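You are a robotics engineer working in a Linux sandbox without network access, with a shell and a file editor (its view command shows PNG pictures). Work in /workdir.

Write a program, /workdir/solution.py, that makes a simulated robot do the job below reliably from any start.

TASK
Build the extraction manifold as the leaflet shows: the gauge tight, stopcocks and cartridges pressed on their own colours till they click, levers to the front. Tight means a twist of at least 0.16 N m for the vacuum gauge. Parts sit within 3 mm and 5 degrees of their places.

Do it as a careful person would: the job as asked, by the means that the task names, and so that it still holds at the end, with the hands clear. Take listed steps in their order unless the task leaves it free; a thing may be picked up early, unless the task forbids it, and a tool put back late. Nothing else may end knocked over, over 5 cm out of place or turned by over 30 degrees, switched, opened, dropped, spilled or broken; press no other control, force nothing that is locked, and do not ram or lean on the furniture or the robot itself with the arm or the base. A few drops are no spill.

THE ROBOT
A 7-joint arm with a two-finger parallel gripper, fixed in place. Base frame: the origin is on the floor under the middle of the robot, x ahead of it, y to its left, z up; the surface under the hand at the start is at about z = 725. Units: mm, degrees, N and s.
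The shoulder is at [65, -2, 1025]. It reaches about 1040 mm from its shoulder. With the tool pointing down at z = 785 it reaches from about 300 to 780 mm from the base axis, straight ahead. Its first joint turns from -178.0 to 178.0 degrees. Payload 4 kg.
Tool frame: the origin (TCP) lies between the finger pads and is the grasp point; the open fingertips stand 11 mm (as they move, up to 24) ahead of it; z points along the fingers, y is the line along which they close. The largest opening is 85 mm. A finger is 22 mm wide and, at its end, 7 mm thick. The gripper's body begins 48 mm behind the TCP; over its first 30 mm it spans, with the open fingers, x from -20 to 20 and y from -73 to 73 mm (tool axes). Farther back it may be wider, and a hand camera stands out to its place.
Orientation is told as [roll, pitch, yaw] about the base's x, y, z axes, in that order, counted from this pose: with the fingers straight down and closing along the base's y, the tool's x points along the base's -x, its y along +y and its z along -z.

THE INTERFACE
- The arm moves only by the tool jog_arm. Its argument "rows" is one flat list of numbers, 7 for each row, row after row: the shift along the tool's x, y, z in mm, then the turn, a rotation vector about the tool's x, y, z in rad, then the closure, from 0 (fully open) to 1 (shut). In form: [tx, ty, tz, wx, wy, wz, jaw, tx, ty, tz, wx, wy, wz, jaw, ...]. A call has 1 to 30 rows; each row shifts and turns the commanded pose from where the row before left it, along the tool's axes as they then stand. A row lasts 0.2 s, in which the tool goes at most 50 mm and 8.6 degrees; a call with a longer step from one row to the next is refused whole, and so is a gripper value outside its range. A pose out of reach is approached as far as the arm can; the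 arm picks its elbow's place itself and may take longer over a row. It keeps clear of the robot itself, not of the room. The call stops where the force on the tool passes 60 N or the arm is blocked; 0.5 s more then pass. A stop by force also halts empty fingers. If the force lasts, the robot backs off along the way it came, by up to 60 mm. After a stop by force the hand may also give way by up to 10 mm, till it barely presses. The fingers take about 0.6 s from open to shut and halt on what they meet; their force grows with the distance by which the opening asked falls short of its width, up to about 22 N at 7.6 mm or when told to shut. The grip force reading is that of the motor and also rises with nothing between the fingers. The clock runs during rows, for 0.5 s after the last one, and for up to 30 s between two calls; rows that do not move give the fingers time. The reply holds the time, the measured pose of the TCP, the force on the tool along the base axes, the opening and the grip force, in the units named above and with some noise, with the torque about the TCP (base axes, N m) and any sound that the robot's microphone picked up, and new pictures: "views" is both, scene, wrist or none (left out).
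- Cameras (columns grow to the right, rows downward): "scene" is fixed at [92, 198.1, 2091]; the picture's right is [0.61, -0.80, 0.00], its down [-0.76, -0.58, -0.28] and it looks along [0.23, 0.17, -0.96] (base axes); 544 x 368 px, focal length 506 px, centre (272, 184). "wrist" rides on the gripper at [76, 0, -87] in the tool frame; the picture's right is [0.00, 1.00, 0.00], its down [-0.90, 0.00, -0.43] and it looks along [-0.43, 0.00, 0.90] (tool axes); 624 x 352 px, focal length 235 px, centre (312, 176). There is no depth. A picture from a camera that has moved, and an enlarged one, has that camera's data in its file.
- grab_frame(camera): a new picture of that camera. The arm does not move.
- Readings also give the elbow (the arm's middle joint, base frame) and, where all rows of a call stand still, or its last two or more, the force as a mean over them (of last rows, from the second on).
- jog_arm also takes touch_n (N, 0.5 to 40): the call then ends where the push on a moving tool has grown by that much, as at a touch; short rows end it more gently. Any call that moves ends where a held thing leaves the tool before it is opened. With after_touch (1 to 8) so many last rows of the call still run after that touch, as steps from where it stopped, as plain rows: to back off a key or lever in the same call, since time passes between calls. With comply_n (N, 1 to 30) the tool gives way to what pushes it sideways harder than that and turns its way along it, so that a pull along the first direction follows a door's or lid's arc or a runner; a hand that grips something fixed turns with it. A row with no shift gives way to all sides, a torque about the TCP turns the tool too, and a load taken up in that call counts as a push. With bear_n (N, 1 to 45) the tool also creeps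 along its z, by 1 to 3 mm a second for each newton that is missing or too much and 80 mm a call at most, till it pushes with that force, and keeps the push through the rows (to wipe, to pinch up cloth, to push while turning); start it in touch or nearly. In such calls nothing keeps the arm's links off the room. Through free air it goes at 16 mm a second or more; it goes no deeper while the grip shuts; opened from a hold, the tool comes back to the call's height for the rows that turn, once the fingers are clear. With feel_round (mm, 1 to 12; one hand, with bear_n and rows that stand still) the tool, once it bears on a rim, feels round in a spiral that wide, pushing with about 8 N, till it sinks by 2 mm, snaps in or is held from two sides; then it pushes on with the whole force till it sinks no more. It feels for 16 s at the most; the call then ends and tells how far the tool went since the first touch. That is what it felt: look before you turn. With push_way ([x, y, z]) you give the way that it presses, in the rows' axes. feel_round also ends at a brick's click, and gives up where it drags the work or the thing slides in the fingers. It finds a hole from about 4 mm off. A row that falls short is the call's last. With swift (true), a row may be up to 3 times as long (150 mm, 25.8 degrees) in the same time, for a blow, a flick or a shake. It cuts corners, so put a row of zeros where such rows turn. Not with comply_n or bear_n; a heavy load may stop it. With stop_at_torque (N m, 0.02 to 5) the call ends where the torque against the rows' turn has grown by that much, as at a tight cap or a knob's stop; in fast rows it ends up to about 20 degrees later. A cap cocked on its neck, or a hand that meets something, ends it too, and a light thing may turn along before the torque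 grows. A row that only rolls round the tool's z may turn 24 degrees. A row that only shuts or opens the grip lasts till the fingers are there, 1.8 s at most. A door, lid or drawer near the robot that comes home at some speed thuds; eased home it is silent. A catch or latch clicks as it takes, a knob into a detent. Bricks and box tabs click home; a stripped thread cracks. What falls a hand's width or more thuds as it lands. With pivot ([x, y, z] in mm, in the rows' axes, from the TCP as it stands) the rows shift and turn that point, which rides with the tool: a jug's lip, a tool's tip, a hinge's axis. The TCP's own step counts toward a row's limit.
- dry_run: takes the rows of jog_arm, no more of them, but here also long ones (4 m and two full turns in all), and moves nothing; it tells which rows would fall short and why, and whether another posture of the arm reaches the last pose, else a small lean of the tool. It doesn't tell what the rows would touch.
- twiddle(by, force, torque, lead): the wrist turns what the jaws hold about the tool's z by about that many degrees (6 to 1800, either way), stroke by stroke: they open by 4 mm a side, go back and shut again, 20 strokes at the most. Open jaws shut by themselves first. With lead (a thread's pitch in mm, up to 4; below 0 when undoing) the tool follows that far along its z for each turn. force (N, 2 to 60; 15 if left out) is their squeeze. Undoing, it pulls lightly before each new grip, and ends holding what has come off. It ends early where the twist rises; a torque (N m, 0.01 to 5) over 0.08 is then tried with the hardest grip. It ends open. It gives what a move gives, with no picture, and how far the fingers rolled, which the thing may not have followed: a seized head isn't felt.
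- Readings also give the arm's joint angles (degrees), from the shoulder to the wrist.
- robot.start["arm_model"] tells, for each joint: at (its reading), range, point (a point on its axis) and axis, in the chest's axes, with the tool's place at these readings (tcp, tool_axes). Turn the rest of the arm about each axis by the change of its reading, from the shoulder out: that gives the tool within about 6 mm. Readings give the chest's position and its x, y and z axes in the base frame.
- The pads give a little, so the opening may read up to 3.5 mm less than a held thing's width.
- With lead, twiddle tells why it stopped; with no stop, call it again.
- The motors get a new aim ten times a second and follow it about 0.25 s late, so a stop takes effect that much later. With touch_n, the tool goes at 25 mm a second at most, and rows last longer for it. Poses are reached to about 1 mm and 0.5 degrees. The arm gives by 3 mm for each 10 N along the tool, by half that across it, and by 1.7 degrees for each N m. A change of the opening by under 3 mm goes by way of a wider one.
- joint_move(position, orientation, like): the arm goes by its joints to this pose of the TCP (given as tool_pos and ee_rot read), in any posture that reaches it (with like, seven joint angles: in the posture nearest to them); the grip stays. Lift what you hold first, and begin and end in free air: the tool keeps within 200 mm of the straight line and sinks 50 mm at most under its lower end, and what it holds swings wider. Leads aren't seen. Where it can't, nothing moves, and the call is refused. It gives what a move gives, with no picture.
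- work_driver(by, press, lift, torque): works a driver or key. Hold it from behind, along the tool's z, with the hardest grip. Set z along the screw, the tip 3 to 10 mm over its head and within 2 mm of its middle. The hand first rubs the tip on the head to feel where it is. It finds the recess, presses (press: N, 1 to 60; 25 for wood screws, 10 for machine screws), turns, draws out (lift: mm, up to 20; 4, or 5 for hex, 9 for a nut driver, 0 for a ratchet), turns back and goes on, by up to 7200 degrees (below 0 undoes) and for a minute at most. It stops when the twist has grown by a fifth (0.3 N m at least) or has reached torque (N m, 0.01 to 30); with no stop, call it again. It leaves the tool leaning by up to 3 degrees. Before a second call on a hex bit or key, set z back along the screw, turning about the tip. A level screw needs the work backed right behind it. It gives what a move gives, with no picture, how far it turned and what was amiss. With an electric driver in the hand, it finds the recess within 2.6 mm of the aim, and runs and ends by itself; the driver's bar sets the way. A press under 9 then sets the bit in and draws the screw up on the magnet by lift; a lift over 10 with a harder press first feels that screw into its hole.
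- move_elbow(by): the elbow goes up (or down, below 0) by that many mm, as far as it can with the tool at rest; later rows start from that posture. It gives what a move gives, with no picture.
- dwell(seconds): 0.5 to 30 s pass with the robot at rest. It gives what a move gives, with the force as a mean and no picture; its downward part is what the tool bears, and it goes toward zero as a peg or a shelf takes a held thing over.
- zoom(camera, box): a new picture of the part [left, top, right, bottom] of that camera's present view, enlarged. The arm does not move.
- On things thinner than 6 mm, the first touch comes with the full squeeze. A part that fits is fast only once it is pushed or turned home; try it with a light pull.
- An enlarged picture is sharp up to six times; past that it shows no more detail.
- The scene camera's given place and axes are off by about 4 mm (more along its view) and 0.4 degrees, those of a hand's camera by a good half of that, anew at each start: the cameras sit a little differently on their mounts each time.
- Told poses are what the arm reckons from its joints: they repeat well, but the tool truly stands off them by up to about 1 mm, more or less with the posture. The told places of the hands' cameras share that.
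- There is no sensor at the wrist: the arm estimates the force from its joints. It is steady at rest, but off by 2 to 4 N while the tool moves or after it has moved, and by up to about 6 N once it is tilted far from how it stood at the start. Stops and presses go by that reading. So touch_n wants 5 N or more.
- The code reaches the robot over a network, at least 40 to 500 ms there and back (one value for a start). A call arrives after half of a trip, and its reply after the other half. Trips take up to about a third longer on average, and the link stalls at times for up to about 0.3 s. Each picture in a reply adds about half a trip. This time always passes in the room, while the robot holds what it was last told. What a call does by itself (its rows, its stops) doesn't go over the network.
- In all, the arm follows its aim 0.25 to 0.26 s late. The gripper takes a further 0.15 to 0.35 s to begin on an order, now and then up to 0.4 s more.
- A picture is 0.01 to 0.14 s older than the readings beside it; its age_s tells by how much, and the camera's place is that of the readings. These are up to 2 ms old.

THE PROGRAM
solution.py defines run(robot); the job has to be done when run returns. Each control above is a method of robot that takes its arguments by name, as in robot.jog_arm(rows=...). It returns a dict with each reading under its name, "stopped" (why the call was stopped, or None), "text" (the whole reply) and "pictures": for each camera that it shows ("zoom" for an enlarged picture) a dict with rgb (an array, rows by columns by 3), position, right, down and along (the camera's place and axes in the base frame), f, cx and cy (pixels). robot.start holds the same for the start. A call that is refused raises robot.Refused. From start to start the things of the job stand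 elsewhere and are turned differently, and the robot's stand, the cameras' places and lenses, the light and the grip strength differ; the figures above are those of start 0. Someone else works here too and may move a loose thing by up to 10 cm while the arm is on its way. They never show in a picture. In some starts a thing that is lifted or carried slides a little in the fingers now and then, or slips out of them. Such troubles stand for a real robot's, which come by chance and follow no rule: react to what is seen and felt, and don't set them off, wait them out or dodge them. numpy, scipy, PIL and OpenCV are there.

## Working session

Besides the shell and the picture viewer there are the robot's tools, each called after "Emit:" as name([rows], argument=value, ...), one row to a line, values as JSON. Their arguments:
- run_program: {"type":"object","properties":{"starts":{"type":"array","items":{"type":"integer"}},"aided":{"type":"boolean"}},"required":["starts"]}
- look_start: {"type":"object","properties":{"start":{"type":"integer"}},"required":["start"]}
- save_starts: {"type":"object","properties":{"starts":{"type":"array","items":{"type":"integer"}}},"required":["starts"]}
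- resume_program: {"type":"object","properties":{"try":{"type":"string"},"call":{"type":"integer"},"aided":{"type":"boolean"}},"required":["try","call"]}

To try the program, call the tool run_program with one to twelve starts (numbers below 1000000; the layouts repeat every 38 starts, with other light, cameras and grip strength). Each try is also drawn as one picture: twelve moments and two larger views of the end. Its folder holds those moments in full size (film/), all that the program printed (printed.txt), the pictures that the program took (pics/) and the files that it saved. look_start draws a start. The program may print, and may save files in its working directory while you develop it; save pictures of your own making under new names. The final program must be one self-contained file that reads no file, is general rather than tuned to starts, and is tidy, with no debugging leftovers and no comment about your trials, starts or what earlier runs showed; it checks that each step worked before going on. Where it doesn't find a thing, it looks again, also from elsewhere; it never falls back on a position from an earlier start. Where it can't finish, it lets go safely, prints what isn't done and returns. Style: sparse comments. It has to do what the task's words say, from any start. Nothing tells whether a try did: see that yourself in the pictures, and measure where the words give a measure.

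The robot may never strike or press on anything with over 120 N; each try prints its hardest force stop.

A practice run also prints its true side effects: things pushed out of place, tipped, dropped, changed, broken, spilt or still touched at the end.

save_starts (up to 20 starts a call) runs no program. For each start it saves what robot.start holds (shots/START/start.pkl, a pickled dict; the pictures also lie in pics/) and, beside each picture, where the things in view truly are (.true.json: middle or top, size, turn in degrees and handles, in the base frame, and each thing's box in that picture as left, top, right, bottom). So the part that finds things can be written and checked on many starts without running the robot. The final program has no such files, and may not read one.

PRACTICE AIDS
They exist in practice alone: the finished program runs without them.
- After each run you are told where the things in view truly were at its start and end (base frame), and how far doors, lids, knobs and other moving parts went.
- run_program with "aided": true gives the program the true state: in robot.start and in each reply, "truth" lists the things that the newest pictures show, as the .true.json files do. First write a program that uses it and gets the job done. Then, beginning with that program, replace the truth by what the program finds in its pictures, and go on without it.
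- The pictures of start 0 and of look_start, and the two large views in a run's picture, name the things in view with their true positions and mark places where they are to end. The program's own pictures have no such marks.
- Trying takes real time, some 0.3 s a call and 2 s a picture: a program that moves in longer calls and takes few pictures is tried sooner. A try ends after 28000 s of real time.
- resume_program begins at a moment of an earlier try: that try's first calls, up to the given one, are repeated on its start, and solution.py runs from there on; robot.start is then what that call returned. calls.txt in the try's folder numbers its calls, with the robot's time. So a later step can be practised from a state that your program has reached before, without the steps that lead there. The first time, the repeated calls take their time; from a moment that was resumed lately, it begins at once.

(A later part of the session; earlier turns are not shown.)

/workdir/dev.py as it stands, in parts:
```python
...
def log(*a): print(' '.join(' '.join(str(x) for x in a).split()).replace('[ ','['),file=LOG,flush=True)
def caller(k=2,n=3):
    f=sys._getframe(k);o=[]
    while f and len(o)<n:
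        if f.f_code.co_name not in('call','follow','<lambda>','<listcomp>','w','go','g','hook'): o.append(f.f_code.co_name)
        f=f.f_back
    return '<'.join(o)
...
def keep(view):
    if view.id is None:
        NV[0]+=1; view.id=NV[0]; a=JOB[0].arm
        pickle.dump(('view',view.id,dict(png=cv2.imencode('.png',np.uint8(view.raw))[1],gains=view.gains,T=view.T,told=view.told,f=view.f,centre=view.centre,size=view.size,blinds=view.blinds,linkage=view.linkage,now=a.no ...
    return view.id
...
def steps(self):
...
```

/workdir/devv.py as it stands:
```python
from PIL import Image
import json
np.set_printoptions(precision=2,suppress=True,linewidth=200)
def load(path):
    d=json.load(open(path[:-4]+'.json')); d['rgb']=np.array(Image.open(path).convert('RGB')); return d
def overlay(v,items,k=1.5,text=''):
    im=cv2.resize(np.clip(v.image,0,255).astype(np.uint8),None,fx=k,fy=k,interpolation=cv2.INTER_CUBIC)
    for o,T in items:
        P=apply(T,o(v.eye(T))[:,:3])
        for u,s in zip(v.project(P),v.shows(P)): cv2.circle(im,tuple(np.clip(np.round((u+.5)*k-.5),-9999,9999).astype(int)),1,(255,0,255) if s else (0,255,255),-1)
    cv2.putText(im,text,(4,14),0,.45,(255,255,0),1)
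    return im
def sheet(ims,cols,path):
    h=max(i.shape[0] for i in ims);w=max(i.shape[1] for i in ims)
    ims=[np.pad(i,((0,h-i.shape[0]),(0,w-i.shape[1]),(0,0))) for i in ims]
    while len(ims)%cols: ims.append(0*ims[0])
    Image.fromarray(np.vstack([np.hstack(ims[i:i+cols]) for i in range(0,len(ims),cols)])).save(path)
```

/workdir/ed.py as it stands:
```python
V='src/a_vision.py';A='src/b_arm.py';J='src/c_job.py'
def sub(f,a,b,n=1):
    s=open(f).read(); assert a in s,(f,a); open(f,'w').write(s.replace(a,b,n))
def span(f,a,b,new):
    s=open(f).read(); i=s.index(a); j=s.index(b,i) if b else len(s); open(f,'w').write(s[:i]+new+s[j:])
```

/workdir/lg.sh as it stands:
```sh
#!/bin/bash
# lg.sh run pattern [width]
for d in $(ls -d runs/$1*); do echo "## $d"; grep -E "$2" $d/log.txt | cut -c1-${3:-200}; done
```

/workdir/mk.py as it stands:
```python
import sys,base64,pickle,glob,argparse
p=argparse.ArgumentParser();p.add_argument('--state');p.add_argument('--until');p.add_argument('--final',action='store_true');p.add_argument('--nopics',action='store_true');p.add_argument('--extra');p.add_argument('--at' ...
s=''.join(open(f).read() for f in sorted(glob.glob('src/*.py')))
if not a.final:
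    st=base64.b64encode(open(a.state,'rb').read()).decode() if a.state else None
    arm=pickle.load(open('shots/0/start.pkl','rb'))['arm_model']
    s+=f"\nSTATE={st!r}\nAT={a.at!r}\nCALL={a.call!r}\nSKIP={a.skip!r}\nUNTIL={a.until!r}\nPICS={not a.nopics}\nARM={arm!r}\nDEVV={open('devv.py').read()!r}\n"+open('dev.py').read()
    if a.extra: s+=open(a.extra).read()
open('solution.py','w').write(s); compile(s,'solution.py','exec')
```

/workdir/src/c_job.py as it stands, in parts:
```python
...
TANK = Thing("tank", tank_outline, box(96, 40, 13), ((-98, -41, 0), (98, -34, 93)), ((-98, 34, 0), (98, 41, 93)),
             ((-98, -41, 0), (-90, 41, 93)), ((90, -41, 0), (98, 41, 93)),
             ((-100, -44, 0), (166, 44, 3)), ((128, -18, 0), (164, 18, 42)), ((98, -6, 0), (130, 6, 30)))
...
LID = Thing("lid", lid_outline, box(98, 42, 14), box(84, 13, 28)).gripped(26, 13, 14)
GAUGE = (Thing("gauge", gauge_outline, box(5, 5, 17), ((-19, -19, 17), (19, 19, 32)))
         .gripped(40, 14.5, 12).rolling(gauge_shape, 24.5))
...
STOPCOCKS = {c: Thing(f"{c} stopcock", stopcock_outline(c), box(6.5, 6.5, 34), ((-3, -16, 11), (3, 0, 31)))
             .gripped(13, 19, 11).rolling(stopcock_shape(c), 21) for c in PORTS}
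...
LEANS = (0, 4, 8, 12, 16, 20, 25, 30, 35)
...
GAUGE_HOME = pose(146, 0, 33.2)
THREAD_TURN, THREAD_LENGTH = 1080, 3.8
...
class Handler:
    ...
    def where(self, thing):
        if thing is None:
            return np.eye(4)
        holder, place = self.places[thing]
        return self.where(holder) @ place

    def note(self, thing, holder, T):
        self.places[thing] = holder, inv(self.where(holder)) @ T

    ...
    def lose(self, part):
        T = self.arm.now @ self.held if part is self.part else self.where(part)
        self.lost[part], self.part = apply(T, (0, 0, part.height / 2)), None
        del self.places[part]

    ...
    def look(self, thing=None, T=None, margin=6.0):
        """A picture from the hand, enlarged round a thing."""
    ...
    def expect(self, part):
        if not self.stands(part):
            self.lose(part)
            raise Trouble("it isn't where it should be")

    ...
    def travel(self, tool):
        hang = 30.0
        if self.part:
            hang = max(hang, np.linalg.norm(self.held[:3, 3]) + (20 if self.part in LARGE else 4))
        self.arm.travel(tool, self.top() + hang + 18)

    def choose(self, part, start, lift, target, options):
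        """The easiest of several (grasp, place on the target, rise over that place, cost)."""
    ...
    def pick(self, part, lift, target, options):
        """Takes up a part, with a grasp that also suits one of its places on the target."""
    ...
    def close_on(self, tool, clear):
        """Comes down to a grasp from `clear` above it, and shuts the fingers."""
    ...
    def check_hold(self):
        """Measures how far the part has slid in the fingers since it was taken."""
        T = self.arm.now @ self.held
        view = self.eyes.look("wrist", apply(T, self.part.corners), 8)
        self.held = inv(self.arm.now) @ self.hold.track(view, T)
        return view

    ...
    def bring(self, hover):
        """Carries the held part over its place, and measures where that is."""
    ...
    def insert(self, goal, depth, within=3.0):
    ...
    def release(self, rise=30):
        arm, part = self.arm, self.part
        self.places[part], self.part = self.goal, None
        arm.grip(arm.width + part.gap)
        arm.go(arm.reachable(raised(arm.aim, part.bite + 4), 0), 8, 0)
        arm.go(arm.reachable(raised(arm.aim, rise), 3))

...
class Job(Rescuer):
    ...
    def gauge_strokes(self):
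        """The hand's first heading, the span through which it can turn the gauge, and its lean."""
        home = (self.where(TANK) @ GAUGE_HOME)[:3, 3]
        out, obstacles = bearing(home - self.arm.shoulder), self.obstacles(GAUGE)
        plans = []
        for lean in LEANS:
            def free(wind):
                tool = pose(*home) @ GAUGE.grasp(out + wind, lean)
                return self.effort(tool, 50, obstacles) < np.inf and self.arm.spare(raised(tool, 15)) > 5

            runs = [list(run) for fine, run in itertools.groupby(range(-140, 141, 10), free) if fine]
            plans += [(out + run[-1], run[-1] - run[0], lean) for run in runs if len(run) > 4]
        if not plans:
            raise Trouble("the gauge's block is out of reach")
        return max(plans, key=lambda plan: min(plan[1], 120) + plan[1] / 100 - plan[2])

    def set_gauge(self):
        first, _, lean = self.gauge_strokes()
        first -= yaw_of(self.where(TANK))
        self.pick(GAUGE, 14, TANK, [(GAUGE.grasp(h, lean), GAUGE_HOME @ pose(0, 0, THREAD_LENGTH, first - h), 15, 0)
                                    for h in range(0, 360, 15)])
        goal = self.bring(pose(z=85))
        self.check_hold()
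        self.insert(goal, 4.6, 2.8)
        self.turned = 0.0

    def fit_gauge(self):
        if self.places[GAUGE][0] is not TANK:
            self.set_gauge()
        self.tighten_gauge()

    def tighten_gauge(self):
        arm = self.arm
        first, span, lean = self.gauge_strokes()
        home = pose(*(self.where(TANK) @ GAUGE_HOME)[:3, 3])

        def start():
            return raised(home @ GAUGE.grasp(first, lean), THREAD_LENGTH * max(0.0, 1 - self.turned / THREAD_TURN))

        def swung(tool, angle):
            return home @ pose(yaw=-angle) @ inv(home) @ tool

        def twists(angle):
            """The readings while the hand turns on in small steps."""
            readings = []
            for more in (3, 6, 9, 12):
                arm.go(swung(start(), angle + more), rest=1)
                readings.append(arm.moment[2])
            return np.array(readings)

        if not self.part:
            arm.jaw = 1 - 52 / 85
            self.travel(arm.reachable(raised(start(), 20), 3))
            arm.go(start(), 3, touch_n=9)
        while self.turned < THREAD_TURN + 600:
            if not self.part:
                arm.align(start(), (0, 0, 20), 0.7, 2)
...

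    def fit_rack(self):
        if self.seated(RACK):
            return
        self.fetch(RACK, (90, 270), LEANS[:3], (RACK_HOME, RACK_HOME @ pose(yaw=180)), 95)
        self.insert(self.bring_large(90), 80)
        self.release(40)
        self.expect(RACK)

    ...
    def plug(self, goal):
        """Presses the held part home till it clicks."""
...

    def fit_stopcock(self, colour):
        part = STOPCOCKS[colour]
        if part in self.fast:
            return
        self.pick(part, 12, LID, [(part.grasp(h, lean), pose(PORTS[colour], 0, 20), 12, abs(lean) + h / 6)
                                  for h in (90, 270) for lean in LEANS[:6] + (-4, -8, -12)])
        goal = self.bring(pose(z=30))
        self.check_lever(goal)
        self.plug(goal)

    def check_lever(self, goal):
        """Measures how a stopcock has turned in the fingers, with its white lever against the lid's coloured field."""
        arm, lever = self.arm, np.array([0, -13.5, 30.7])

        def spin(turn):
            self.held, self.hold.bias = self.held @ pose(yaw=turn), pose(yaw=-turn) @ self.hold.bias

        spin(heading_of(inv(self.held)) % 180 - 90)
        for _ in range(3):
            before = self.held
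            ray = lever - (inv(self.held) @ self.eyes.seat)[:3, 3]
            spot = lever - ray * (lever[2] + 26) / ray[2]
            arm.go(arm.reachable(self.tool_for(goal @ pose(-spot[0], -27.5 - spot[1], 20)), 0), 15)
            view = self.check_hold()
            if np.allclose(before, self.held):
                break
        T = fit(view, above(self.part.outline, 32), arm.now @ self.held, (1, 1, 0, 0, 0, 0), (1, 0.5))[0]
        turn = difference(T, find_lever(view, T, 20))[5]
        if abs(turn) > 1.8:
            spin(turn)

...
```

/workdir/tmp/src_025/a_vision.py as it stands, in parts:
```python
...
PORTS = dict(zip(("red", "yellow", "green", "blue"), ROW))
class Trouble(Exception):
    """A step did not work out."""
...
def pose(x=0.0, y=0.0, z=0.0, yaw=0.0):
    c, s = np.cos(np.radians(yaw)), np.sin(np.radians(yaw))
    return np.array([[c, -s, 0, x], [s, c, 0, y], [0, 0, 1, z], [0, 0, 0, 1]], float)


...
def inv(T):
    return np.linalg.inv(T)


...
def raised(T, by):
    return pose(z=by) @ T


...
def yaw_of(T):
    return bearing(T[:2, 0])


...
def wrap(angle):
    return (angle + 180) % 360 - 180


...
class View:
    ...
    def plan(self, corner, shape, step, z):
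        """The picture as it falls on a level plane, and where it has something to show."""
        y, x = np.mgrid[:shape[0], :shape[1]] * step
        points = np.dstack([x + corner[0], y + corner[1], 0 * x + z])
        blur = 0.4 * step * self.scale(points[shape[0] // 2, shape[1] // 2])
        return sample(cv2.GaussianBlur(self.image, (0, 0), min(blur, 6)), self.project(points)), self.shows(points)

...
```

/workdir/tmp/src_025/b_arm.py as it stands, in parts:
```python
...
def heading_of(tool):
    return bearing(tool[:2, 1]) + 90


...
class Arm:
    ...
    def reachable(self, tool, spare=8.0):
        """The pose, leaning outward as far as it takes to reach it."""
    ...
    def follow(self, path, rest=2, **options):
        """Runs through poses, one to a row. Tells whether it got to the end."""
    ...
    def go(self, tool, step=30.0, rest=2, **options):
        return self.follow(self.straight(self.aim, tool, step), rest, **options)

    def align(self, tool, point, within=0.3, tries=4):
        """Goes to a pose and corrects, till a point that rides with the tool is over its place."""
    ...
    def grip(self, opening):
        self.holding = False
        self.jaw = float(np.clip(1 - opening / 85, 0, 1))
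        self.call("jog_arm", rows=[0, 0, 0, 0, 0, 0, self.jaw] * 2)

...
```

View /workdir/tmp/m.png

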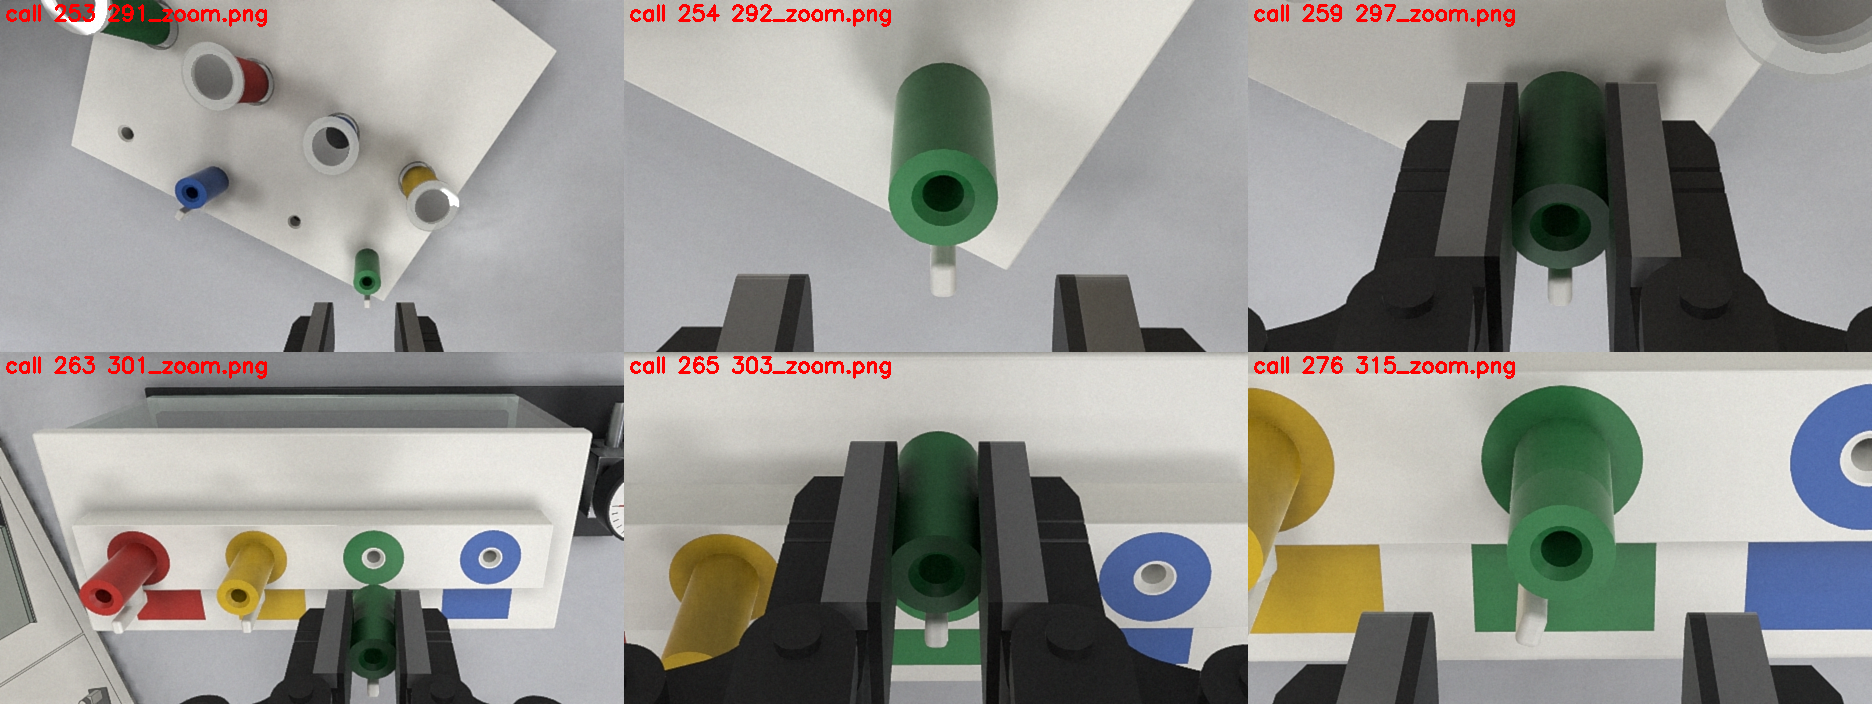

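```bash
cd /workdir && cp -r src tmp/src_028 && cat > tmp/e.py <<'E'
from ed import *
sub(J,'''"""The hand's first heading, the span through which it can turn the gauge, and its lean."""''','''"""Ways to turn the gauge, the best first: the hand's first heading, the span of its turn, and its lean."""''')
sub(J,"return max(plans, key=lambda plan: min(plan[1], 120) + plan[1] / 100 - plan[2])","return sorted(plans, key=lambda plan: plan[2] - min(plan[1], 120) - plan[1] / 100)")
span(J,"    def set_gauge(self):","    def fit_rack(self):",'''    def set_gauge(self):
        """Stands the gauge on its block and starts the thread."""
        for first, span, lean in self.gauge_strokes():
            place = GAUGE_HOME @ pose(0, 0, THREAD_LENGTH, first - yaw_of(self.where(TANK)))
            with suppress(OutOfReach):
                self.pick(GAUGE, 14, TANK, [(GAUGE.grasp(h, lean), place @ pose(yaw=-h), 15, 0) for h in range(0, 360, 15)])
                break
        else:
            raise Trouble("it is out of reach")
        goal = self.bring(pose(z=85))
        self.check_hold()
        self.insert(goal, 4.6, 2.8)
        self.turned = 0.0
        self.stroke(span)
        self.arm.go(self.arm.reachable(raised(self.arm.aim, 20), 0), 8, 0)

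    def swung(self, tool, angle):
        """A pose, turned clockwise about the gauge's block."""
        home = pose(*(self.where(TANK) @ GAUGE_HOME)[:3, 3])
        return home @ pose(yaw=-angle) @ inv(home) @ tool

    def stroke(self, span):
        """Turns the gripped gauge and lets go. Tells the angle at which it went stiff, if it did."""
        arm, first = self.arm, heading_of(self.arm.aim)
        sink = THREAD_LENGTH / THREAD_TURN * np.clip(THREAD_TURN - self.turned, 0, span)
        path = [raised(self.swung(arm.aim, span * share), -1 - sink * share) for share in np.linspace(0, 1, int(span / 8) + 2)]
        free = arm.follow(path, 0, stop_at_torque=0.3)
        angle = span if free else np.clip((first - heading_of(arm.now) + 10) % 360 - 10, 0, span)
        self.turned += max(angle, 10)
        self.places[GAUGE], self.part = (TANK, GAUGE_HOME), None
        arm.grip(50)
        return None if free else angle

    def twists(self, tool):
        """The readings while the hand turns on from a pose in small steps."""
        readings = []
        for angle in (3, 6, 9, 12):
            self.arm.go(self.swung(tool, angle), rest=1)
            readings.append(self.arm.moment[2])
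        return np.array(readings)

    def fit_gauge(self):
        arm = self.arm
        if self.places[GAUGE][0] is not TANK:
            self.set_gauge()
        first, span, lean = self.gauge_strokes()[0]
        lowest = pose(*(self.where(TANK) @ GAUGE_HOME)[:3, 3]) @ GAUGE.grasp(first, lean)

        def grasp(angle=0.0):
            return raised(self.swung(lowest, angle), THREAD_LENGTH * max(0.0, 1 - self.turned / THREAD_TURN))

        arm.jaw = 1 - 52 / 85
        self.travel(arm.reachable(raised(grasp(), 20), 3))
        arm.go(grasp(), 3, touch_n=9)
        while self.turned < THREAD_TURN + 600:
            arm.align(grasp(), (0, 0, 20), 0.7, 2)
            arm.grip(0)
            if arm.width < GAUGE.width - 5:
                self.lose(GAUGE)
                raise Trouble("it isn't on its block")
            stiff = self.stroke(span)
            angle = span if stiff is None else stiff
            if stiff is not None or self.turned > THREAD_TURN:
                angle = max(0, angle - 26)
                arm.follow([grasp(angle + more) for more in (20, 13, 6, 0)])
                idle = self.twists(grasp(angle)).mean()
                arm.grip(0)
                twist = self.twists(grasp(angle + 12)) - idle
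                arm.grip(52)
                angle += 24
                if self.turned > 0.8 * THREAD_TURN and (twist.mean() > 0.2 or twist.max() > 0.32):
                    arm.go(arm.reachable(raised(arm.aim, 15), 0), 8, 0)
                    return
            arm.follow([grasp(a) for a in np.linspace(angle, 0, int(angle / 8) + 2)])
        self.turned = THREAD_TURN
        raise Trouble("it doesn't come tight")

''')
span(J,"    def fit_stopcock(self, colour):","    def check_lever(self, goal):",'''    def fit_stopcock(self, colour):
        part, home = STOPCOCKS[colour], pose(PORTS[colour], 0, 20)
        options = [(part.grasp(h, lean), home, 12, abs(lean) + h / 6) for h in (90, 270) for lean in LEANS[:6] + (-4, -8, -12)]
        if part not in self.fast:
            self.pick(part, 12, LID, options)
            goal = self.bring(pose(z=30))
            self.check_lever(goal)
            self.plug(goal)
        self.square_lever(part, home, options)

    def square_lever(self, part, home, options):
        """Looks at a seated stopcock's lever, and turns it to the front if it is off."""
        arm = self.arm
        for _ in range(4):
            self.expect(part)
            T = find_lever(self.look(part), self.where(part), 45)
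            self.note(part, LID, T)
            off = wrap(yaw_of(T) - yaw_of(self.where(LID)))
            if abs(off) < 3:
                return
            grasp = self.choose(part, T, 12, LID, options)[0]
            arm.jaw = 1 - (part.width + part.gap) / 85
            self.travel(arm.reachable(raised(T @ grasp, part.bite + 15), 3))
            self.close_on(T @ grasp, part.bite)
            arm.follow([T @ pose(yaw=-off * share) @ inv(T) @ arm.aim for share in np.linspace(0, 1, 10)], stop_at_torque=0.15)
            self.part, self.goal = part, (LID, home)
            self.release()
        raise Trouble("its lever doesn't turn to the front")

''')
E
PYTHONPATH=. python3 tmp/e.py && cat >> dev.py <<'E'
_fl=find_lever
def find_lever(view,T,span):
    Q=_fl(view,T,span); t=[t for t in TRUTH.get('l',[]) if t['name'].endswith('stopcock') and np.linalg.norm(np.subtract(t['centre'][:2],Q[:2,3]))<12]
    log('LEVER',caller(2,1),'v%d'%keep(view),'%.1f -> %.1f'%(yaw_of(T),yaw_of(Q)),*(('err %.1f'%wrap(yaw_of(Q)-t[0]['yaw']),) if t else ())); return Q
E
python3 mk.py
```

```text
(no output)
```

Emit:
run_program(starts=[21,24,25,26], aided=true)

```text
start 21: the program ran to its end; ended at 188 s after 105 calls; force stops 0; side effects: none; picture: runs/029_start21/film.png
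truly, at the start (base frame, mm): vacuum tank middle [479.0, 453.0, 771.0], turned -6.0 degrees; grey tube rack middle [272.0, 533.0, 760.0], turned -134.0 degrees; collection tube middle [129.0, 686.0, 763.0], turned -33.0 degrees; collection tube middle [164.0, 663.0, 763.0], turned -33.0 degrees; collection tube middle [199.0, 640.0, 763.0], turned -33.0 degrees; collection tube middle [235.0, 617.0, 763.0], turned -33.0 degrees; manifold lid middle [249.0, 853.0, 739.0], turned 13.0 degrees; red stopcock middle [649.0, 241.0, 762.0], turned -44.0 degrees; red cartridge middle [672.0, 305.0, 763.0], turned -59.0 degrees; yellow stopcock middle [605.0, 316.0, 762.0], turned -79.0 degrees; yellow cartridge middle [715.0, 233.0, 763.0], turned -59.0 degrees; green stopcock middle [671.0, 204.0, 762.0], turned -29.0 degrees; green cartridge middle [651.0, 341.0, 763.0], turned -59.0 degrees; blue stopcock middle [627.0, 279.0, 762.0], turned -69.0 degrees; blue cartridge middle [694.0, 269.0, 763.0], turned -59.0 degrees; vacuum gauge middle [730.0, 315.0, 760.0], turned -59.0 degrees
truly, at the end (base frame, mm): vacuum tank middle [479.0, 453.0, 771.0], turned -6.0 degrees; grey tube rack middle [272.0, 533.0, 760.0], turned -134.0 degrees; collection tube middle [129.0, 686.0, 763.0], turned -33.0 degrees; collection tube middle [164.0, 663.0, 763.0], turned -33.0 degrees; collection tube middle [199.0, 640.0, 763.0], turned -33.0 degrees; collection tube middle [235.0, 617.0, 763.0], turned -33.0 degrees; manifold lid middle [249.0, 853.0, 739.0], turned 13.0 degrees; red stopcock middle [649.0, 241.0, 762.0], turned -44.0 degrees; red cartridge middle [672.0, 305.0, 763.0], turned -59.0 degrees; yellow stopcock middle [605.0, 316.0, 762.0], turned -79.0 degrees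; yellow cartridge middle [715.0, 233.0, 763.0], turned -59.0 degrees; green stopcock middle [671.0, 204.0, 762.0], turned -29.0 degrees; green cartridge middle [651.0, 341.0, 763.0], turned -59.0 degrees; blue stopcock middle [627.0, 279.0, 762.0], turned -69.0 degrees; blue cartridge middle [694.0, 269.0, 763.0], turned -59.0 degrees; vacuum gauge middle [702.0, 300.0, 766.0], turned 10.0 degrees
gauge: it slipped out of the fingers
gauge: it lies where the fingers can't get at it
gauge: it lies where the fingers can't get at it
gauge: it lies where the fingers can't get at it
gauge: it lies where the fingers can't get at it
Not done: gauge, rack, tube 1, tube 2, tube 3, tube 4, lid, red stopcock, yellow stopcock, green stopcock, blue stopcock, red cartridge, yellow cartridge, green cartridge, blue cartridge

start 24: the program ran to its end; ended at 666 s after 417 calls; force stops 0; side effects: none; picture: runs/029_start24/film.png
truly, at the start (base frame, mm): vacuum tank middle [509.0, -47.0, 771.0], turned -13.0 degrees; grey tube rack middle [368.0, 278.0, 760.0], turned 70.0 degrees; collection tube middle [481.0, 389.0, 763.0], turned -74.0 degrees; collection tube middle [492.0, 349.0, 763.0], turned -74.0 degrees; collection tube middle [504.0, 308.0, 763.0], turned -74.0 degrees; collection tube middle [515.0, 268.0, 763.0], turned -74.0 degrees; manifold lid middle [682.0, 315.0, 739.0], turned -178.0 degrees; red stopcock middle [371.0, -269.0, 762.0], turned -81.0 degrees; red cartridge middle [428.0, -231.0, 763.0], turned -96.0 degrees; yellow stopcock middle [380.0, -182.0, 762.0], turned -116.0 degrees; yellow cartridge middle [419.0, -315.0, 763.0], turned -96.0 degrees; green stopcock middle [367.0, -312.0, 762.0], turned -66.0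 degrees; green cartridge middle [432.0, -190.0, 763.0], turned -96.0 degrees; blue stopcock middle [375.0, -225.0, 762.0], turned -106.0 degrees; blue cartridge middle [423.0, -273.0, 763.0], turned -96.0 degrees; vacuum gauge middle [479.0, -258.0, 760.0], turned -96.0 degrees
truly, at the end (base frame, mm): vacuum tank middle [509.0, -47.0, 771.0], turned -14.0 degrees; grey tube rack middle [478.0, -40.0, 773.0], turned -14.0 degrees; manifold lid middle [477.0, -40.0, 826.0], turned -14.0 degrees; red stopcock middle [415.0, -30.0, 849.0], turned -14.0 degrees; red cartridge middle [416.0, -25.0, 893.0], turned -75.0 degrees; yellow stopcock middle [455.0, -40.0, 849.0], turned -14.0 degrees; yellow cartridge middle [457.0, -35.0, 893.0], turned -76.0 degrees; green stopcock middle [496.0, -49.0, 849.0], turned -14.0 degrees; green cartridge middle [497.0, -45.0, 893.0], turned -75.0 degrees; blue stopcock middle [537.0, -59.0, 849.0], turned -14.0 degrees; blue cartridge middle [538.0, -55.0, 893.0], turned -76.0 degrees; vacuum gauge middle [619.0, -74.0, 774.0], turned 12.0 degrees; leaflet middle [803.0, -48.0, 858.0], turned -91.0 degrees; white fittings stand middle [429.0, -253.0, 739.0], turned -96.0 degrees
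The manifold is built.

start 25: the program ran to its end; ended at 716 s after 412 calls; force stops 0; side effects: none; picture: runs/029_start25/film.png
truly, at the start (base frame, mm): vacuum tank middle [336.0, 402.0, 771.0], turned 120.0 degrees; grey tube rack middle [76.0, 538.0, 760.0], turned -61.0 degrees; collection tube middle [124.0, 660.0, 763.0], turned -50.0 degrees; collection tube middle [151.0, 628.0, 763.0], turned -50.0 degrees; collection tube middle [178.0, 596.0, 763.0], turned -50.0 degrees; collection tube middle [206.0, 564.0, 763.0], turned -50.0 degrees; manifold lid middle [234.0, 702.0, 739.0], turned 147.0 degrees; red stopcock middle [573.0, 215.0, 762.0], turned -57.0 degrees; red cartridge middle [609.0, 272.0, 763.0], turned -72.0 degrees; yellow stopcock middle [546.0, 297.0, 762.0], turned -92.0 degrees; yellow cartridge middle [636.0, 192.0, 763.0], turned -72.0 degrees; green stopcock middle [587.0, 174.0, 762.0], turned -42.0 degrees; green cartridge middle [596.0, 312.0, 763.0], turned -72.0 degrees; blue stopcock middle [559.0, 256.0, 762.0], turned -82.0 degrees; blue cartridge middle [622.0, 232.0, 763.0], turned -72.0 degrees; vacuum gauge middle [667.0, 269.0, 760.0], turned -72.0 degrees
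truly, at the end (base frame, mm): vacuum tank middle [336.0, 403.0, 771.0], turned 120.0 degrees; grey tube rack middle [352.0, 374.0, 773.0], turned -60.0 degrees; manifold lid middle [352.0, 374.0, 826.0], turned 120.0 degrees; red stopcock middle [388.0, 322.0, 849.0], turned 119.0 degrees; red cartridge middle [384.0, 320.0, 893.0], turned -60.0 degrees; yellow stopcock middle [367.0, 358.0, 849.0], turned 121.0 degrees; yellow cartridge middle [363.0, 356.0, 893.0], turned -33.0 degrees; green stopcock middle [346.0, 395.0, 849.0], turned 120.0 degrees; green cartridge middle [341.0, 392.0, 893.0], turned -60.0 degrees; blue stopcock middle [324.0, 431.0, 849.0], turned 120.0 degrees; blue cartridge middle [321.0, 429.0, 893.0], turned -32.0 degrees; vacuum gauge middle [279.0, 500.0, 774.0], turned 86.0 degrees; white tube stand middle [165.0, 612.0, 738.0], turned -50.0 degrees; leaflet middle [510.0, 718.0, 858.0], turned -54.0 degrees; white fittings stand middle [620.0, 253.0, 739.0], turned -72.0 degrees
The manifold is built.

start 26: the program ran to its end; ended at 662 s after 429 calls; force stops 0; side effects: none; picture: runs/029_start26/film.png
truly, at the start (base frame, mm): vacuum tank middle [373.0, 423.0, 771.0], turned -147.0 degrees; grey tube rack middle [59.0, 541.0, 760.0], turned 136.0 degrees; collection tube middle [94.0, 663.0, 763.0], turned -48.0 degrees; collection tube middle [122.0, 631.0, 763.0], turned -48.0 degrees; collection tube middle [150.0, 600.0, 763.0], turned -48.0 degrees; collection tube middle [178.0, 569.0, 763.0], turned -48.0 degrees; manifold lid middle [226.0, 737.0, 739.0], turned -110.0 degrees; red stopcock middle [564.0, 289.0, 762.0], turned -24.0 degrees; red cartridge middle [563.0, 357.0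, 763.0], turned -39.0 degrees; yellow stopcock middle [496.0, 344.0, 762.0], turned -59.0 degrees; yellow cartridge middle [629.0, 305.0, 763.0], turned -39.0 degrees; green stopcock middle [598.0, 263.0, 762.0], turned -9.0 degrees; green cartridge middle [531.0, 384.0, 763.0], turned -39.0 degrees; blue stopcock middle [530.0, 317.0, 762.0], turned -49.0 degrees; blue cartridge middle [596.0, 331.0, 763.0], turned -39.0 degrees; vacuum gauge middle [614.0, 386.0, 760.0], turned -39.0 degrees
truly, at the end (base frame, mm): vacuum tank middle [373.0, 423.0, 771.0], turned -147.0 degrees; grey tube rack middle [400.0, 441.0, 773.0], turned 33.0 degrees; collection tube middle [418.0, 453.0, 775.0], turned -72.0 degrees; manifold lid middle [400.0, 441.0, 826.0], turned -147.0 degrees; red stopcock middle [450.0, 479.0, 849.0], turned -147.0 degrees; red cartridge middle [453.0, 475.0, 893.0], turned -28.0 degrees; yellow stopcock middle [415.0, 456.0, 849.0], turned -149.0 degrees; yellow cartridge middle [418.0, 452.0, 893.0], turned -28.0 degrees; green stopcock middle [380.0, 433.0, 849.0], turned -147.0 degrees; green cartridge middle [383.0, 429.0, 893.0], turned -29.0 degrees; blue stopcock middle [345.0, 410.0, 849.0], turned -150.0 degrees; blue cartridge middle [348.0, 406.0, 893.0], turned -28.0 degrees; vacuum gauge middle [278.0, 361.0, 774.0], turned 79.0 degrees; white fittings stand middle [582.0, 347.0, 739.0], turned -39.0 degrees; leaflet middle [596.0, 638.0, 858.0], turned -47.0 degrees; white tube stand middle [136.0, 616.0, 738.0], turned -48.0 degrees
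The manifold is built.
```

```bash
cd /workdir && ./lg.sh 029_start2[456] "LEVER|!!!|SLID" 110; sed -n '/=== gauge/,$p' runs/029_start21/log.txt | grep -vE "^fit.*(spot|tri)" | head -48 | cut -c1-210
```

```text
## runs/029_start24
LEVER read_tray v13 -96.1 -> -115.7 err 0.3
LEVER read_tray v13 -96.1 -> -106.0 err -0.0
LEVER read_tray v13 -96.1 -> -80.9 err 0.1
LEVER read_tray v13 -96.1 -> -65.9 err 0.1
LEVER stands v54 -80.9 -> -80.9 err 0.1
LEVER check_lever v57 -13.2 -> -13.8 err 0.2
LEVER square_lever v60 -13.4 -> -13.7 err 0.3
LEVER stands v62 -115.7 -> -116.4 err -0.4
LEVER check_lever v65 -13.4 -> -13.2 err -0.2
LEVER square_lever v68 -13.4 -> -13.3 err -0.3
LEVER stands v70 -65.9 -> -65.9 err 0.1
LEVER check_lever v73 -13.4 -> -13.5 err 0.5
LEVER square_lever v76 -13.4 -> -13.6 err 0.4
LEVER stands v78 -106.0 -> -106.0 err 0.0
LEVER check_lever v81 -13.2 -> -13.1 err -0.1
LEVER square_lever v84 -13.4 -> -13.3 err -0.3
## runs/029_start25
LEVER read_tray v14 -71.8 -> -91.4 err 0.6
LEVER read_tray v14 -71.8 -> -81.9 err 0.1
LEVER read_tray v14 -71.8 -> -56.8 err 0.2
LEVER read_tray v14 -71.8 -> -41.7 err 0.3
LEVER stands v57 -56.8 -> -56.6 err 0.4
LEVER check_lever v60 120.2 -> 119.4 err 0.4
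LEVER square_lever v63 120.0 -> 119.3 err 0.3
LEVER stands v65 -91.4 -> -92.0 err -0.0
LEVER check_lever v68 119.9 -> 120.4 err -0.6
LEVER square_lever v71 119.9 -> 120.6 err -0.4
LEVER stands v73 -41.6 -> -41.4 err 0.6
LEVER check_lever v76 119.8 -> 119.4 err -0.6
LEVER square_lever v79 120.0 -> 119.5 err -0.5
LEVER stands v81 -81.8 -> -81.7 err 0.3
LEVER check_lever v84 119.8 -> 118.8 err -0.2
LEVER square_lever v87 120.0 -> 119.6 err -0.4
## runs/029_start26
LEVER read_tray v15 -39.2 -> -59.2 err -0.2
LEVER read_tray v15 -39.2 -> -49.3 err -0.3
LEVER read_tray v15 -39.2 -> -24.3 err -0.3
LEVER read_tray v15 -39.2 -> -9.6 err -0.6
LEVER stands v56 -24.4 -> -24.3 err -0.3
LEVER check_lever v59 -146.6 -> -146.5 err 0.5
LEVER square_lever v62 -146.7 -> -146.8 err 0.2
LEVER stands v64 -59.2 -> -59.3 err -0.3
LEVER check_lever v67 -147.0 -> -129.1 err 0.9
LEVER square_lever v70 -146.7 -> -146.0 err 2.0
LEVER stands v72 -9.6 -> -9.3 err -0.3
LEVER check_lever v75 -146.7 -> -146.4 err 0.6
LEVER square_lever v78 -146.7 -> -146.3 err 0.7
LEVER stands v80 -49.4 -> -49.3 err -0.3
LEVER check_lever v83 -146.7 -> -129.0 err 1.0
LEVER square_lever v86 -146.7 -> -165.9 err -15.9
LEVER square_lever v88 -146.7 -> -149.0 err 1.0
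=== gauge at call 18 real 23
!!! gauge ('it is out of reach',) choose<pick<set_gauge<fit_gauge TRUTH [([730.0, 315.0, 760.0], -59.0, 0, [744.0, 776.0])]
#19 25.7 5 travel<travel [728.2,313.1,865.7] [0.2,5.8,-149.6] F[-0.8,-0.1,0.4] M0.16 w52.0 j31,23,12
#20 28.2 3 travel<travel touch=15 [727.9,313.1,828.4] [0.2,4.2,-149.3] F[-1.5,0.2,1.2] M0.05 w52.0 j30,21,12
fit37 tray sight<pick s0.85 d[0.3 0.3 0. 0. 0. 0.1] -> [682.8 286.1 725. -59.4 0. ]
fit38 above stands<expect s0.97 d[0.2 0.1 0. 0. 0. 0. ] -> [729.5 313.4 744. -59.4 0. ]
#23 29.8 2 close_on<pick [727.6,312.6,804.0] [0.1,4.2,-149.3] F[1.2,-1.5,1.2] M0.07 w52.0 j30,24,12
#24 31.2 4 align<close_on [728.6,313.0,802.1] [0.2,4.2,-149.3] F[-0.5,-0.6,1.9] M-0.02 w52.0 j30,24,12
#25 33.4 8 close_on<pick touch=9 [728.4,313.0,784.7] [0.0,3.8,-149.3] F[0.3,-0.3,1.4] M0.13 w52.4 j30,24,12
#26 35.4 2 grip<close_on [728.4,312.9,784.9] [0.0,3.8,-149.3] F[0.1,0.1,1.6] M0.08 w40.1 j30,24,12
fit39 above pick<set_gauge s0.80 d[0.2 -0.4 0. 0. 0. 0. ] -> [729.1 313.2 744. -59.4 0. ]
fit40 carried __init__<pick s0.81 d[0. -0.2 0.6 0. -0.5 0. ] -> [729.5 313.4 769.3 30.7 0.5]
#28 36.8 2 pick<set_gauge [729.0,312.8,798.5] [0.0,3.8,-149.3] F[-1.9,0.2,0.3] M0.04 w40.1 j30,22,12
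#29 38.9 25 travel<travel [709.6,330.5,881.2] [0.5,4.7,-128.9] F[-0.3,1.5,0.5] M0.1 w0.0 j28,21,30 >> stopped in row 7: the held thing left the tool; the commanded pose is now the measured one
!!! gauge ('it slipped out of the fingers',) travel<travel<bring<set_gauge TRUTH [([702.0, 300.0, 766.0], 10.0, 49, [735.0, 798.0])]
#30 40.3 2 grip<back_off [710.1,329.7,881.3] [0.6,4.7,-128.9] F[0.3,-0.1,0.2] M0.01 w11.9 j28,21,30
#31 42.1 6 travel<travel [710.4,328.5,945.3] [1.9,7.2,-128.8] F[-2.0,-0.9,-0.1] M-0.07 w11.9 j27,19,30
#32 45.2 12 travel<travel [446.9,455.6,938.0] [0.0,0.2,-101.2] F[1.2,0.7,-0.7] M0.1 w11.9 j23,61,40
fit41 tank sight<revisit s0.90 d[0. 0.1 -0.1 0. 0. 0. ] -> [445.7 455.8 724.9 -6.5 0. ]
#34 48.5 12 travel<travel [682.9,285.8,872.6] [0.1,-0.2,-116.0] F[0.0,1.1,0.6] M0.13 w11.9 j26,35,47
fit42 tray sight<revisit s0.92 d[-0.3 -0.1 0. 0. 0. -0.1] -> [682.6 286.3 725. -59.5 0. ]
#36 52.8 17 travel<travel [272.5,542.6,915.5] [0.0,0.1,-64.1] F[0.9,-1.8,1.6] M-0.02 w11.9 j16,67,55
fit43 rack sight<revisit s0.16 d[1.3 1. 0. 0. 0. -0.2] -> [272. 541.1 725. -134.5 0. ]
fit44 rack <genexpr><recognise s0.63 d[-0.6 0. 0. 0. 0. -2.5] -> [271.9 532.2 725. 45.5 0. ]
fit45 rack <genexpr><recognise s0.63 d[-4.8 1.8 0. 0. 0. 1.5] -> [271.9 532.2 725. -134.5 0. ]
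fit46 rack <genexpr><recognise s0.23 d[3.1 -1.9 0. 0. 0. -2.5] -> [273.7 534.1 725. -134.5 0. ]
fit47 rack <genexpr><recognise s0.94 d[0.6 0. 0. 0. 0. 1.5] -> [271.8 532.2 725. -134.5 0. ]
fit48 rack <genexpr><recognise s0.94 d[-4.7 1.7 0. 0. 0. 1.5] -> [271.8 532.2 725. -134.5 0. ]
fit49 rack <genexpr><recognise s0.22 d[3. -1.8 0. 0. 0. 1.5] -> [273.8 534.4 725. -134.5 0. ]
#39 56.2 8 travel<travel [182.6,661.0,870.5] [0.0,-0.2,-45.6] F[0.8,0.3,0.4] M-0.13 w11.9 j10,41,59
fit50 stand sight<revisit s0.05 d[5.9 -0.4 0. 0. 0. -1.7] -> [186.3 657.6 725. -34.5 0. ]
fit51 stand <genexpr><recognise s0.87 d[1.8 1.3 0. 0. 0. -0.8] -> [181.8 651. 725. 147.2 0. ]
fit52 stand <genexpr><recognise s0.87 d[-3.8 0.8 0. 0. 0. -0.8] -> [181.8 651. 725. 147.2 0. ]
fit53 stand <genexpr><recognise s0.87 d[6.6 -1.6 0. 0. 0. -0.8] -> [181.8 651. 725. 147.2 0. ]
#41 59.3 10 travel<travel [249.0,865.0,872.8] [29.1,16.4,-39.4] F[-0.8,0.4,-0.3] M-0.12 w11.9 j11,20,61
fit54 lid sight<revisit s0.12 d[-1.8 2.6 0.2 0. 0. -0.1] -> [245.9 866.8 725.2 12.9 0. ]
fit55 lid <genexpr><recognise s0.97 d[-1.4 0.6 -0.9 0. 0. 0.9] -> [249.3 852.5 724.1 12.9 0. ]
fit56 lid <genexpr><recognise s0.97 d[2.8 -3.1 -0.9 0. 0. -3.1] -> [249.3 852.5 724.1 12.9 0. ]
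fit57 lid <genexpr><recognise s0.97 d[1.7 5.1 -0.9 0. 0. 4.9] -> [249.3 852.5 724.1 12.9 0. ]
== regain at call 42
#43 65.0 23 travel<travel [729.3,313.2,850.5] [4.5,2.7,-93.5] F[-1.0,0.6,0.6] M-0.08 w11.9 j16,21,65
fit58 tray sight<revisit s0.85 d[0.2 -0.1 0. 0. 0. 0.1] -> [682.6 286.1 725. -59.5 0. ]
fit59 above stands<stands_at s0.03 d[0.2 -0.1 0. 0. 0. 0. ] -> [729.1 313.3 744. -59.5 0. ]
SEEK gauge [711. 332. 856.]
#46 67.1 5 travel<travel [711.4,331.4,885.1] [4.3,2.3,-93.1] F[-1.5,0.5,-0.4] M-0.11 w11.9 j16,20,63
#48 74.7 15 travel<travel [697.7,292.9,879.7] [0.1,0.1,-175.4] F[1.1,0.0,1.4] M0.08 w11.9 j26,24,-14
FOUND gauge [701. 299. 766.] tilt 48 err [-1. -1. -0.] true tilt 49
!!! gauge ("it lies where the fingers can't get at it",) set_right<regain<attempt<attempt TRUTH [([702.0, 300.0, 766.0], 10.0, 49, [735.0, 798.0])]
```

```bash
cd /workdir && sed -n '/=== green stopcock/,/=== red cart/p' runs/029_start26/log.txt | grep -vE "^fit" | cut -c1-190
```

```text
=== green stopcock at call 257 real 316
#258 413.1 23 travel<travel [597.7,266.5,911.4] [-0.1,0.3,-99.7] F[0.4,-0.5,-0.3] M-0.11 w24.7 j37,64,72
#259 417.3 5 travel<travel touch=15 [597.7,265.9,831.1] [0.0,-0.1,-99.4] F[1.0,-0.3,0.0] M0.0 w24.7 j34,69,73
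LEVER stands v72 -9.6 -> -9.3 err -0.3
#262 418.6 2 close_on<pick [599.1,266.8,807.7] [0.0,-0.1,-98.9] F[1.5,0.0,-0.3] M-0.11 w24.7 j34,70,75
#263 419.9 4 align<close_on [598.6,266.7,805.1] [0.0,-0.1,-98.9] F[1.2,-0.9,-1.6] M0.0 w24.7 j34,70,75
#264 421.3 4 align<close_on [598.5,266.8,806.5] [0.0,-0.1,-99.4] F[0.8,-1.1,-2.0] M-0.02 w24.7 j34,70,74
#265 423.9 10 close_on<pick touch=9 [598.5,266.6,783.5] [0.0,-0.1,-99.4] F[-0.1,0.2,-0.5] M-0.01 w24.7 j33,71,75
#266 425.2 2 grip<close_on [598.5,266.6,783.6] [0.0,-0.1,-99.4] F[-0.1,0.3,-0.8] M0.0 w12.9 j33,71,75
#268 426.4 2 pick<fit_stopcock [599.2,266.8,795.9] [0.0,-0.1,-99.4] F[1.0,-0.1,-0.8] M-0.18 w12.9 j34,70,74
#269 431.9 24 travel<travel [384.1,430.4,926.8] [-0.1,-0.1,122.8] F[0.2,-0.7,-0.3] M0.02 w12.9 j70,79,-75
#270 433.9 3 travel<travel touch=15 [384.1,430.1,899.8] [-0.1,-0.1,122.8] F[-0.7,-0.8,0.1] M0.04 w12.9 j69,81,-74
#272 435.6 5 check_lever<fit_stopcock [405.5,397.8,890.0] [0.0,-0.1,123.3] F[1.2,-0.3,-1.3] M-0.19 w12.9 j68,85,-68
HOLD green stopcock tilt 0.0 err [-0.1 -0.3 0.4] yaw 0.3 true tilt 0
LEVER check_lever v75 -146.7 -> -146.4 err 0.6
#274 437.2 4 lower<plug [383.5,430.6,885.7] [0.0,0.0,123.3] F[0.4,-1.1,0.5] M-0.06 w12.9 j68,82,-72
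#275 438.8 5 align<lower [384.5,429.6,880.9] [0.0,-0.1,123.3] F[0.5,-1.6,0.1] M0.04 w12.9 j68,83,-72
#276 440.1 4 align<lower [383.3,430.1,882.1] [0.0,-0.1,123.3] F[0.5,-0.8,-0.2] M-0.15 w12.9 j68,83,-72
#277 441.5 4 align<lower [383.3,430.1,882.1] [0.0,-0.1,123.3] F[0.6,-0.9,-0.1] M-0.18 w12.9 j68,83,-72
#278 442.8 4 align<lower [383.7,429.2,880.7] [0.0,-0.1,123.3] F[0.2,0.3,-0.6] M-0.04 w12.9 j68,83,-72
#279 446.0 13 lower<plug touch=7 [383.5,429.4,870.6] [0.0,-0.2,123.3] F[-1.2,-2.2,4.4] M0.01 w12.9 j67,84,-72 >> heard: snap
#280 447.2 3 press<plug bear_=12 [383.6,429.4,870.6] [-0.1,-0.2,123.3] F[-2.7,-3.4,11.6] M0.0 w12.9 j67,84,-72
#281 449.0 2 grip<release [383.5,429.4,870.6] [0.0,-0.1,123.3] F[0.1,-0.7,-0.9] M0.01 w23.6 j67,84,-72
#282 450.1 3 release<plug [383.5,429.1,886.8] [-0.1,-0.1,123.3] F[0.4,-0.4,-0.9] M-0.19 w23.6 j68,82,-73
#283 451.3 3 release<plug [383.5,429.1,916.9] [0.0,-0.1,123.3] F[0.9,-1.0,0.2] M-0.13 w23.6 j69,80,-74
LEVER square_lever v78 -146.7 -> -146.3 err 0.7
=== blue stopcock at call 286 real 351
#287 455.5 16 travel<travel [531.9,318.0,911.4] [0.2,0.1,-139.6] F[-0.5,0.7,-0.7] M0.0 w23.6 j46,72,29
#288 459.7 5 travel<travel touch=15 [532.3,318.9,831.4] [0.2,0.1,-139.7] F[-0.7,-1.7,0.0] M-0.02 w23.6 j43,78,32
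LEVER stands v80 -49.4 -> -49.3 err -0.3
#291 460.9 2 close_on<pick [533.3,319.4,807.9] [0.1,0.1,-139.7] F[1.1,0.4,0.5] M-0.02 w23.6 j42,78,33
#292 462.3 4 align<close_on [533.3,319.3,805.1] [0.2,0.1,-139.7] F[0.6,0.2,0.1] M-0.05 w23.6 j42,79,33
#293 463.7 4 align<close_on [532.9,320.3,806.1] [-0.3,0.3,-139.2] F[0.9,-0.4,0.7] M-0.07 w23.6 j41,79,34
#294 465.1 4 align<close_on [533.2,319.6,806.2] [0.0,-0.4,-139.2] F[0.8,0.4,0.9] M-0.05 w23.6 j42,78,33
#295 467.6 10 close_on<pick touch=9 [533.5,319.9,784.3] [0.0,-0.4,-139.2] F[0.8,0.3,-0.8] M0.05 w23.6 j40,78,34
#296 469.0 2 grip<close_on [533.5,319.9,784.3] [0.0,-0.4,-139.2] F[0.8,0.1,-1.1] M0.03 w12.9 j40,78,34
#298 470.1 2 pick<fit_stopcock [533.6,319.7,797.2] [0.0,-0.3,-139.2] F[-0.8,-1.0,-0.6] M-0.23 w12.9 j41,78,33
#299 474.5 19 travel<travel [348.9,405.9,927.2] [0.4,-0.4,123.7] F[1.0,0.7,-0.6] M-0.09 w13.3 j72,88,-72
#300 476.5 3 travel<travel touch=15 [348.9,406.4,901.7] [-0.1,-0.3,123.3] F[-0.1,0.0,-0.2] M-0.1 w13.3 j71,90,-72
#302 478.2 5 check_lever<fit_stopcock [369.9,373.1,891.9] [-0.1,-0.3,123.3] F[-0.4,-0.3,-1.4] M-0.12 w13.3 j70,94,-66
HOLD blue stopcock tilt 0.1 err [1.3 0.2 -0.4] yaw -16.7 true tilt 1
LEVER check_lever v83 -146.7 -> -129.0 err 1.0
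#304 479.7 4 lower<plug [348.8,406.3,886.9] [0.4,-0.6,105.7] F[0.7,-0.4,0.1] M0.01 w12.9 j73,91,-86
#305 481.3 5 align<lower [349.3,406.3,883.2] [0.0,-0.4,105.7] F[0.5,-0.4,0.3] M-0.04 w12.9 j73,92,-86
#306 482.7 4 align<lower [348.4,406.3,882.0] [0.0,-0.4,105.7] F[0.3,-0.8,-0.7] M-0.1 w12.9 j73,92,-86
#307 485.9 13 lower<plug touch=7 [348.3,406.6,869.8] [0.0,-0.7,105.7] F[0.6,-0.5,1.7] M0.03 w12.9 j72,93,-85 >> heard: snap
#308 487.0 3 press<plug bear_=12 [348.3,406.6,869.8] [0.0,-0.7,105.7] F[-1.4,-2.8,12.1] M0.03 w12.9 j72,93,-85
#309 488.6 2 grip<release [348.2,406.3,869.7] [0.0,-0.6,105.7] F[0.5,-0.8,-1.0] M0.07 w23.6 j72,93,-85
#310 489.8 3 release<plug [348.1,406.4,887.1] [-0.1,-0.6,105.7] F[0.1,-0.4,-0.7] M-0.3 w23.6 j73,92,-86
#311 491.1 4 release<plug [348.0,407.1,917.2] [0.0,-0.6,105.7] F[-0.5,-0.2,-0.6] M-0.11 w23.6 j74,89,-89
LEVER square_lever v86 -146.7 -> -165.9 err -15.9
#315 493.1 5 travel<travel [348.9,406.0,903.2] [-0.2,0.2,104.3] F[-0.2,-0.6,-0.2] M0.02 w23.6 j74,90,-90
#316 493.9 1 close_on<square_lever [348.5,406.2,894.1] [-0.1,0.2,104.3] F[-0.4,-1.8,0.2] M0.03 w23.6 j74,91,-89
#317 495.2 4 align<close_on [348.6,406.3,892.4] [-0.2,0.2,104.3] F[0.3,-0.6,-0.3] M-0.01 w23.6 j74,91,-89
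#318 496.6 4 align<close_on [348.8,406.2,892.5] [0.4,-0.2,103.8] F[-0.5,-0.9,-0.8] M-0.1 w23.6 j73,91,-89
#319 498.0 4 align<close_on [348.3,406.4,893.9] [0.0,0.0,104.1] F[-0.3,-0.7,0.2] M0.02 w23.6 j73,91,-89
#320 500.6 10 close_on<square_lever touch=9 [348.4,406.8,871.7] [0.0,0.0,104.1] F[-0.4,-0.9,-1.1] M0.07 w23.6 j72,92,-88
#321 502.1 2 grip<close_on [348.4,406.9,871.8] [0.0,0.0,104.1] F[-0.1,-1.1,-0.9] M0.07 w13.3 j72,92,-88
#322 503.3 12 square_lever<fit_stopcock stop_=0.15 [348.0,407.5,871.8] [0.0,-0.1,106.2] F[-0.3,0.2,-0.7] M0.12 w12.9 j71,92,-86 >> TORQUE
#323 504.7 2 grip<release [348.6,406.9,871.9] [0.0,-0.1,105.6] F[0.2,-1.5,-1.1] M-0.01 w23.6 j71,92,-86
#324 505.8 3 release<square_lever [348.2,406.8,895.2] [0.0,-0.1,105.7] F[0.0,0.6,-0.7] M-0.17 w23.6 j72,91,-88
#325 507.3 4 release<square_lever [348.5,406.9,925.1] [0.0,-0.1,105.6] F[0.4,0.2,-1.9] M-0.12 w23.6 j74,88,-90
LEVER square_lever v88 -146.7 -> -149.0 err 1.0
=== red cartridge at call 327 real 390
```

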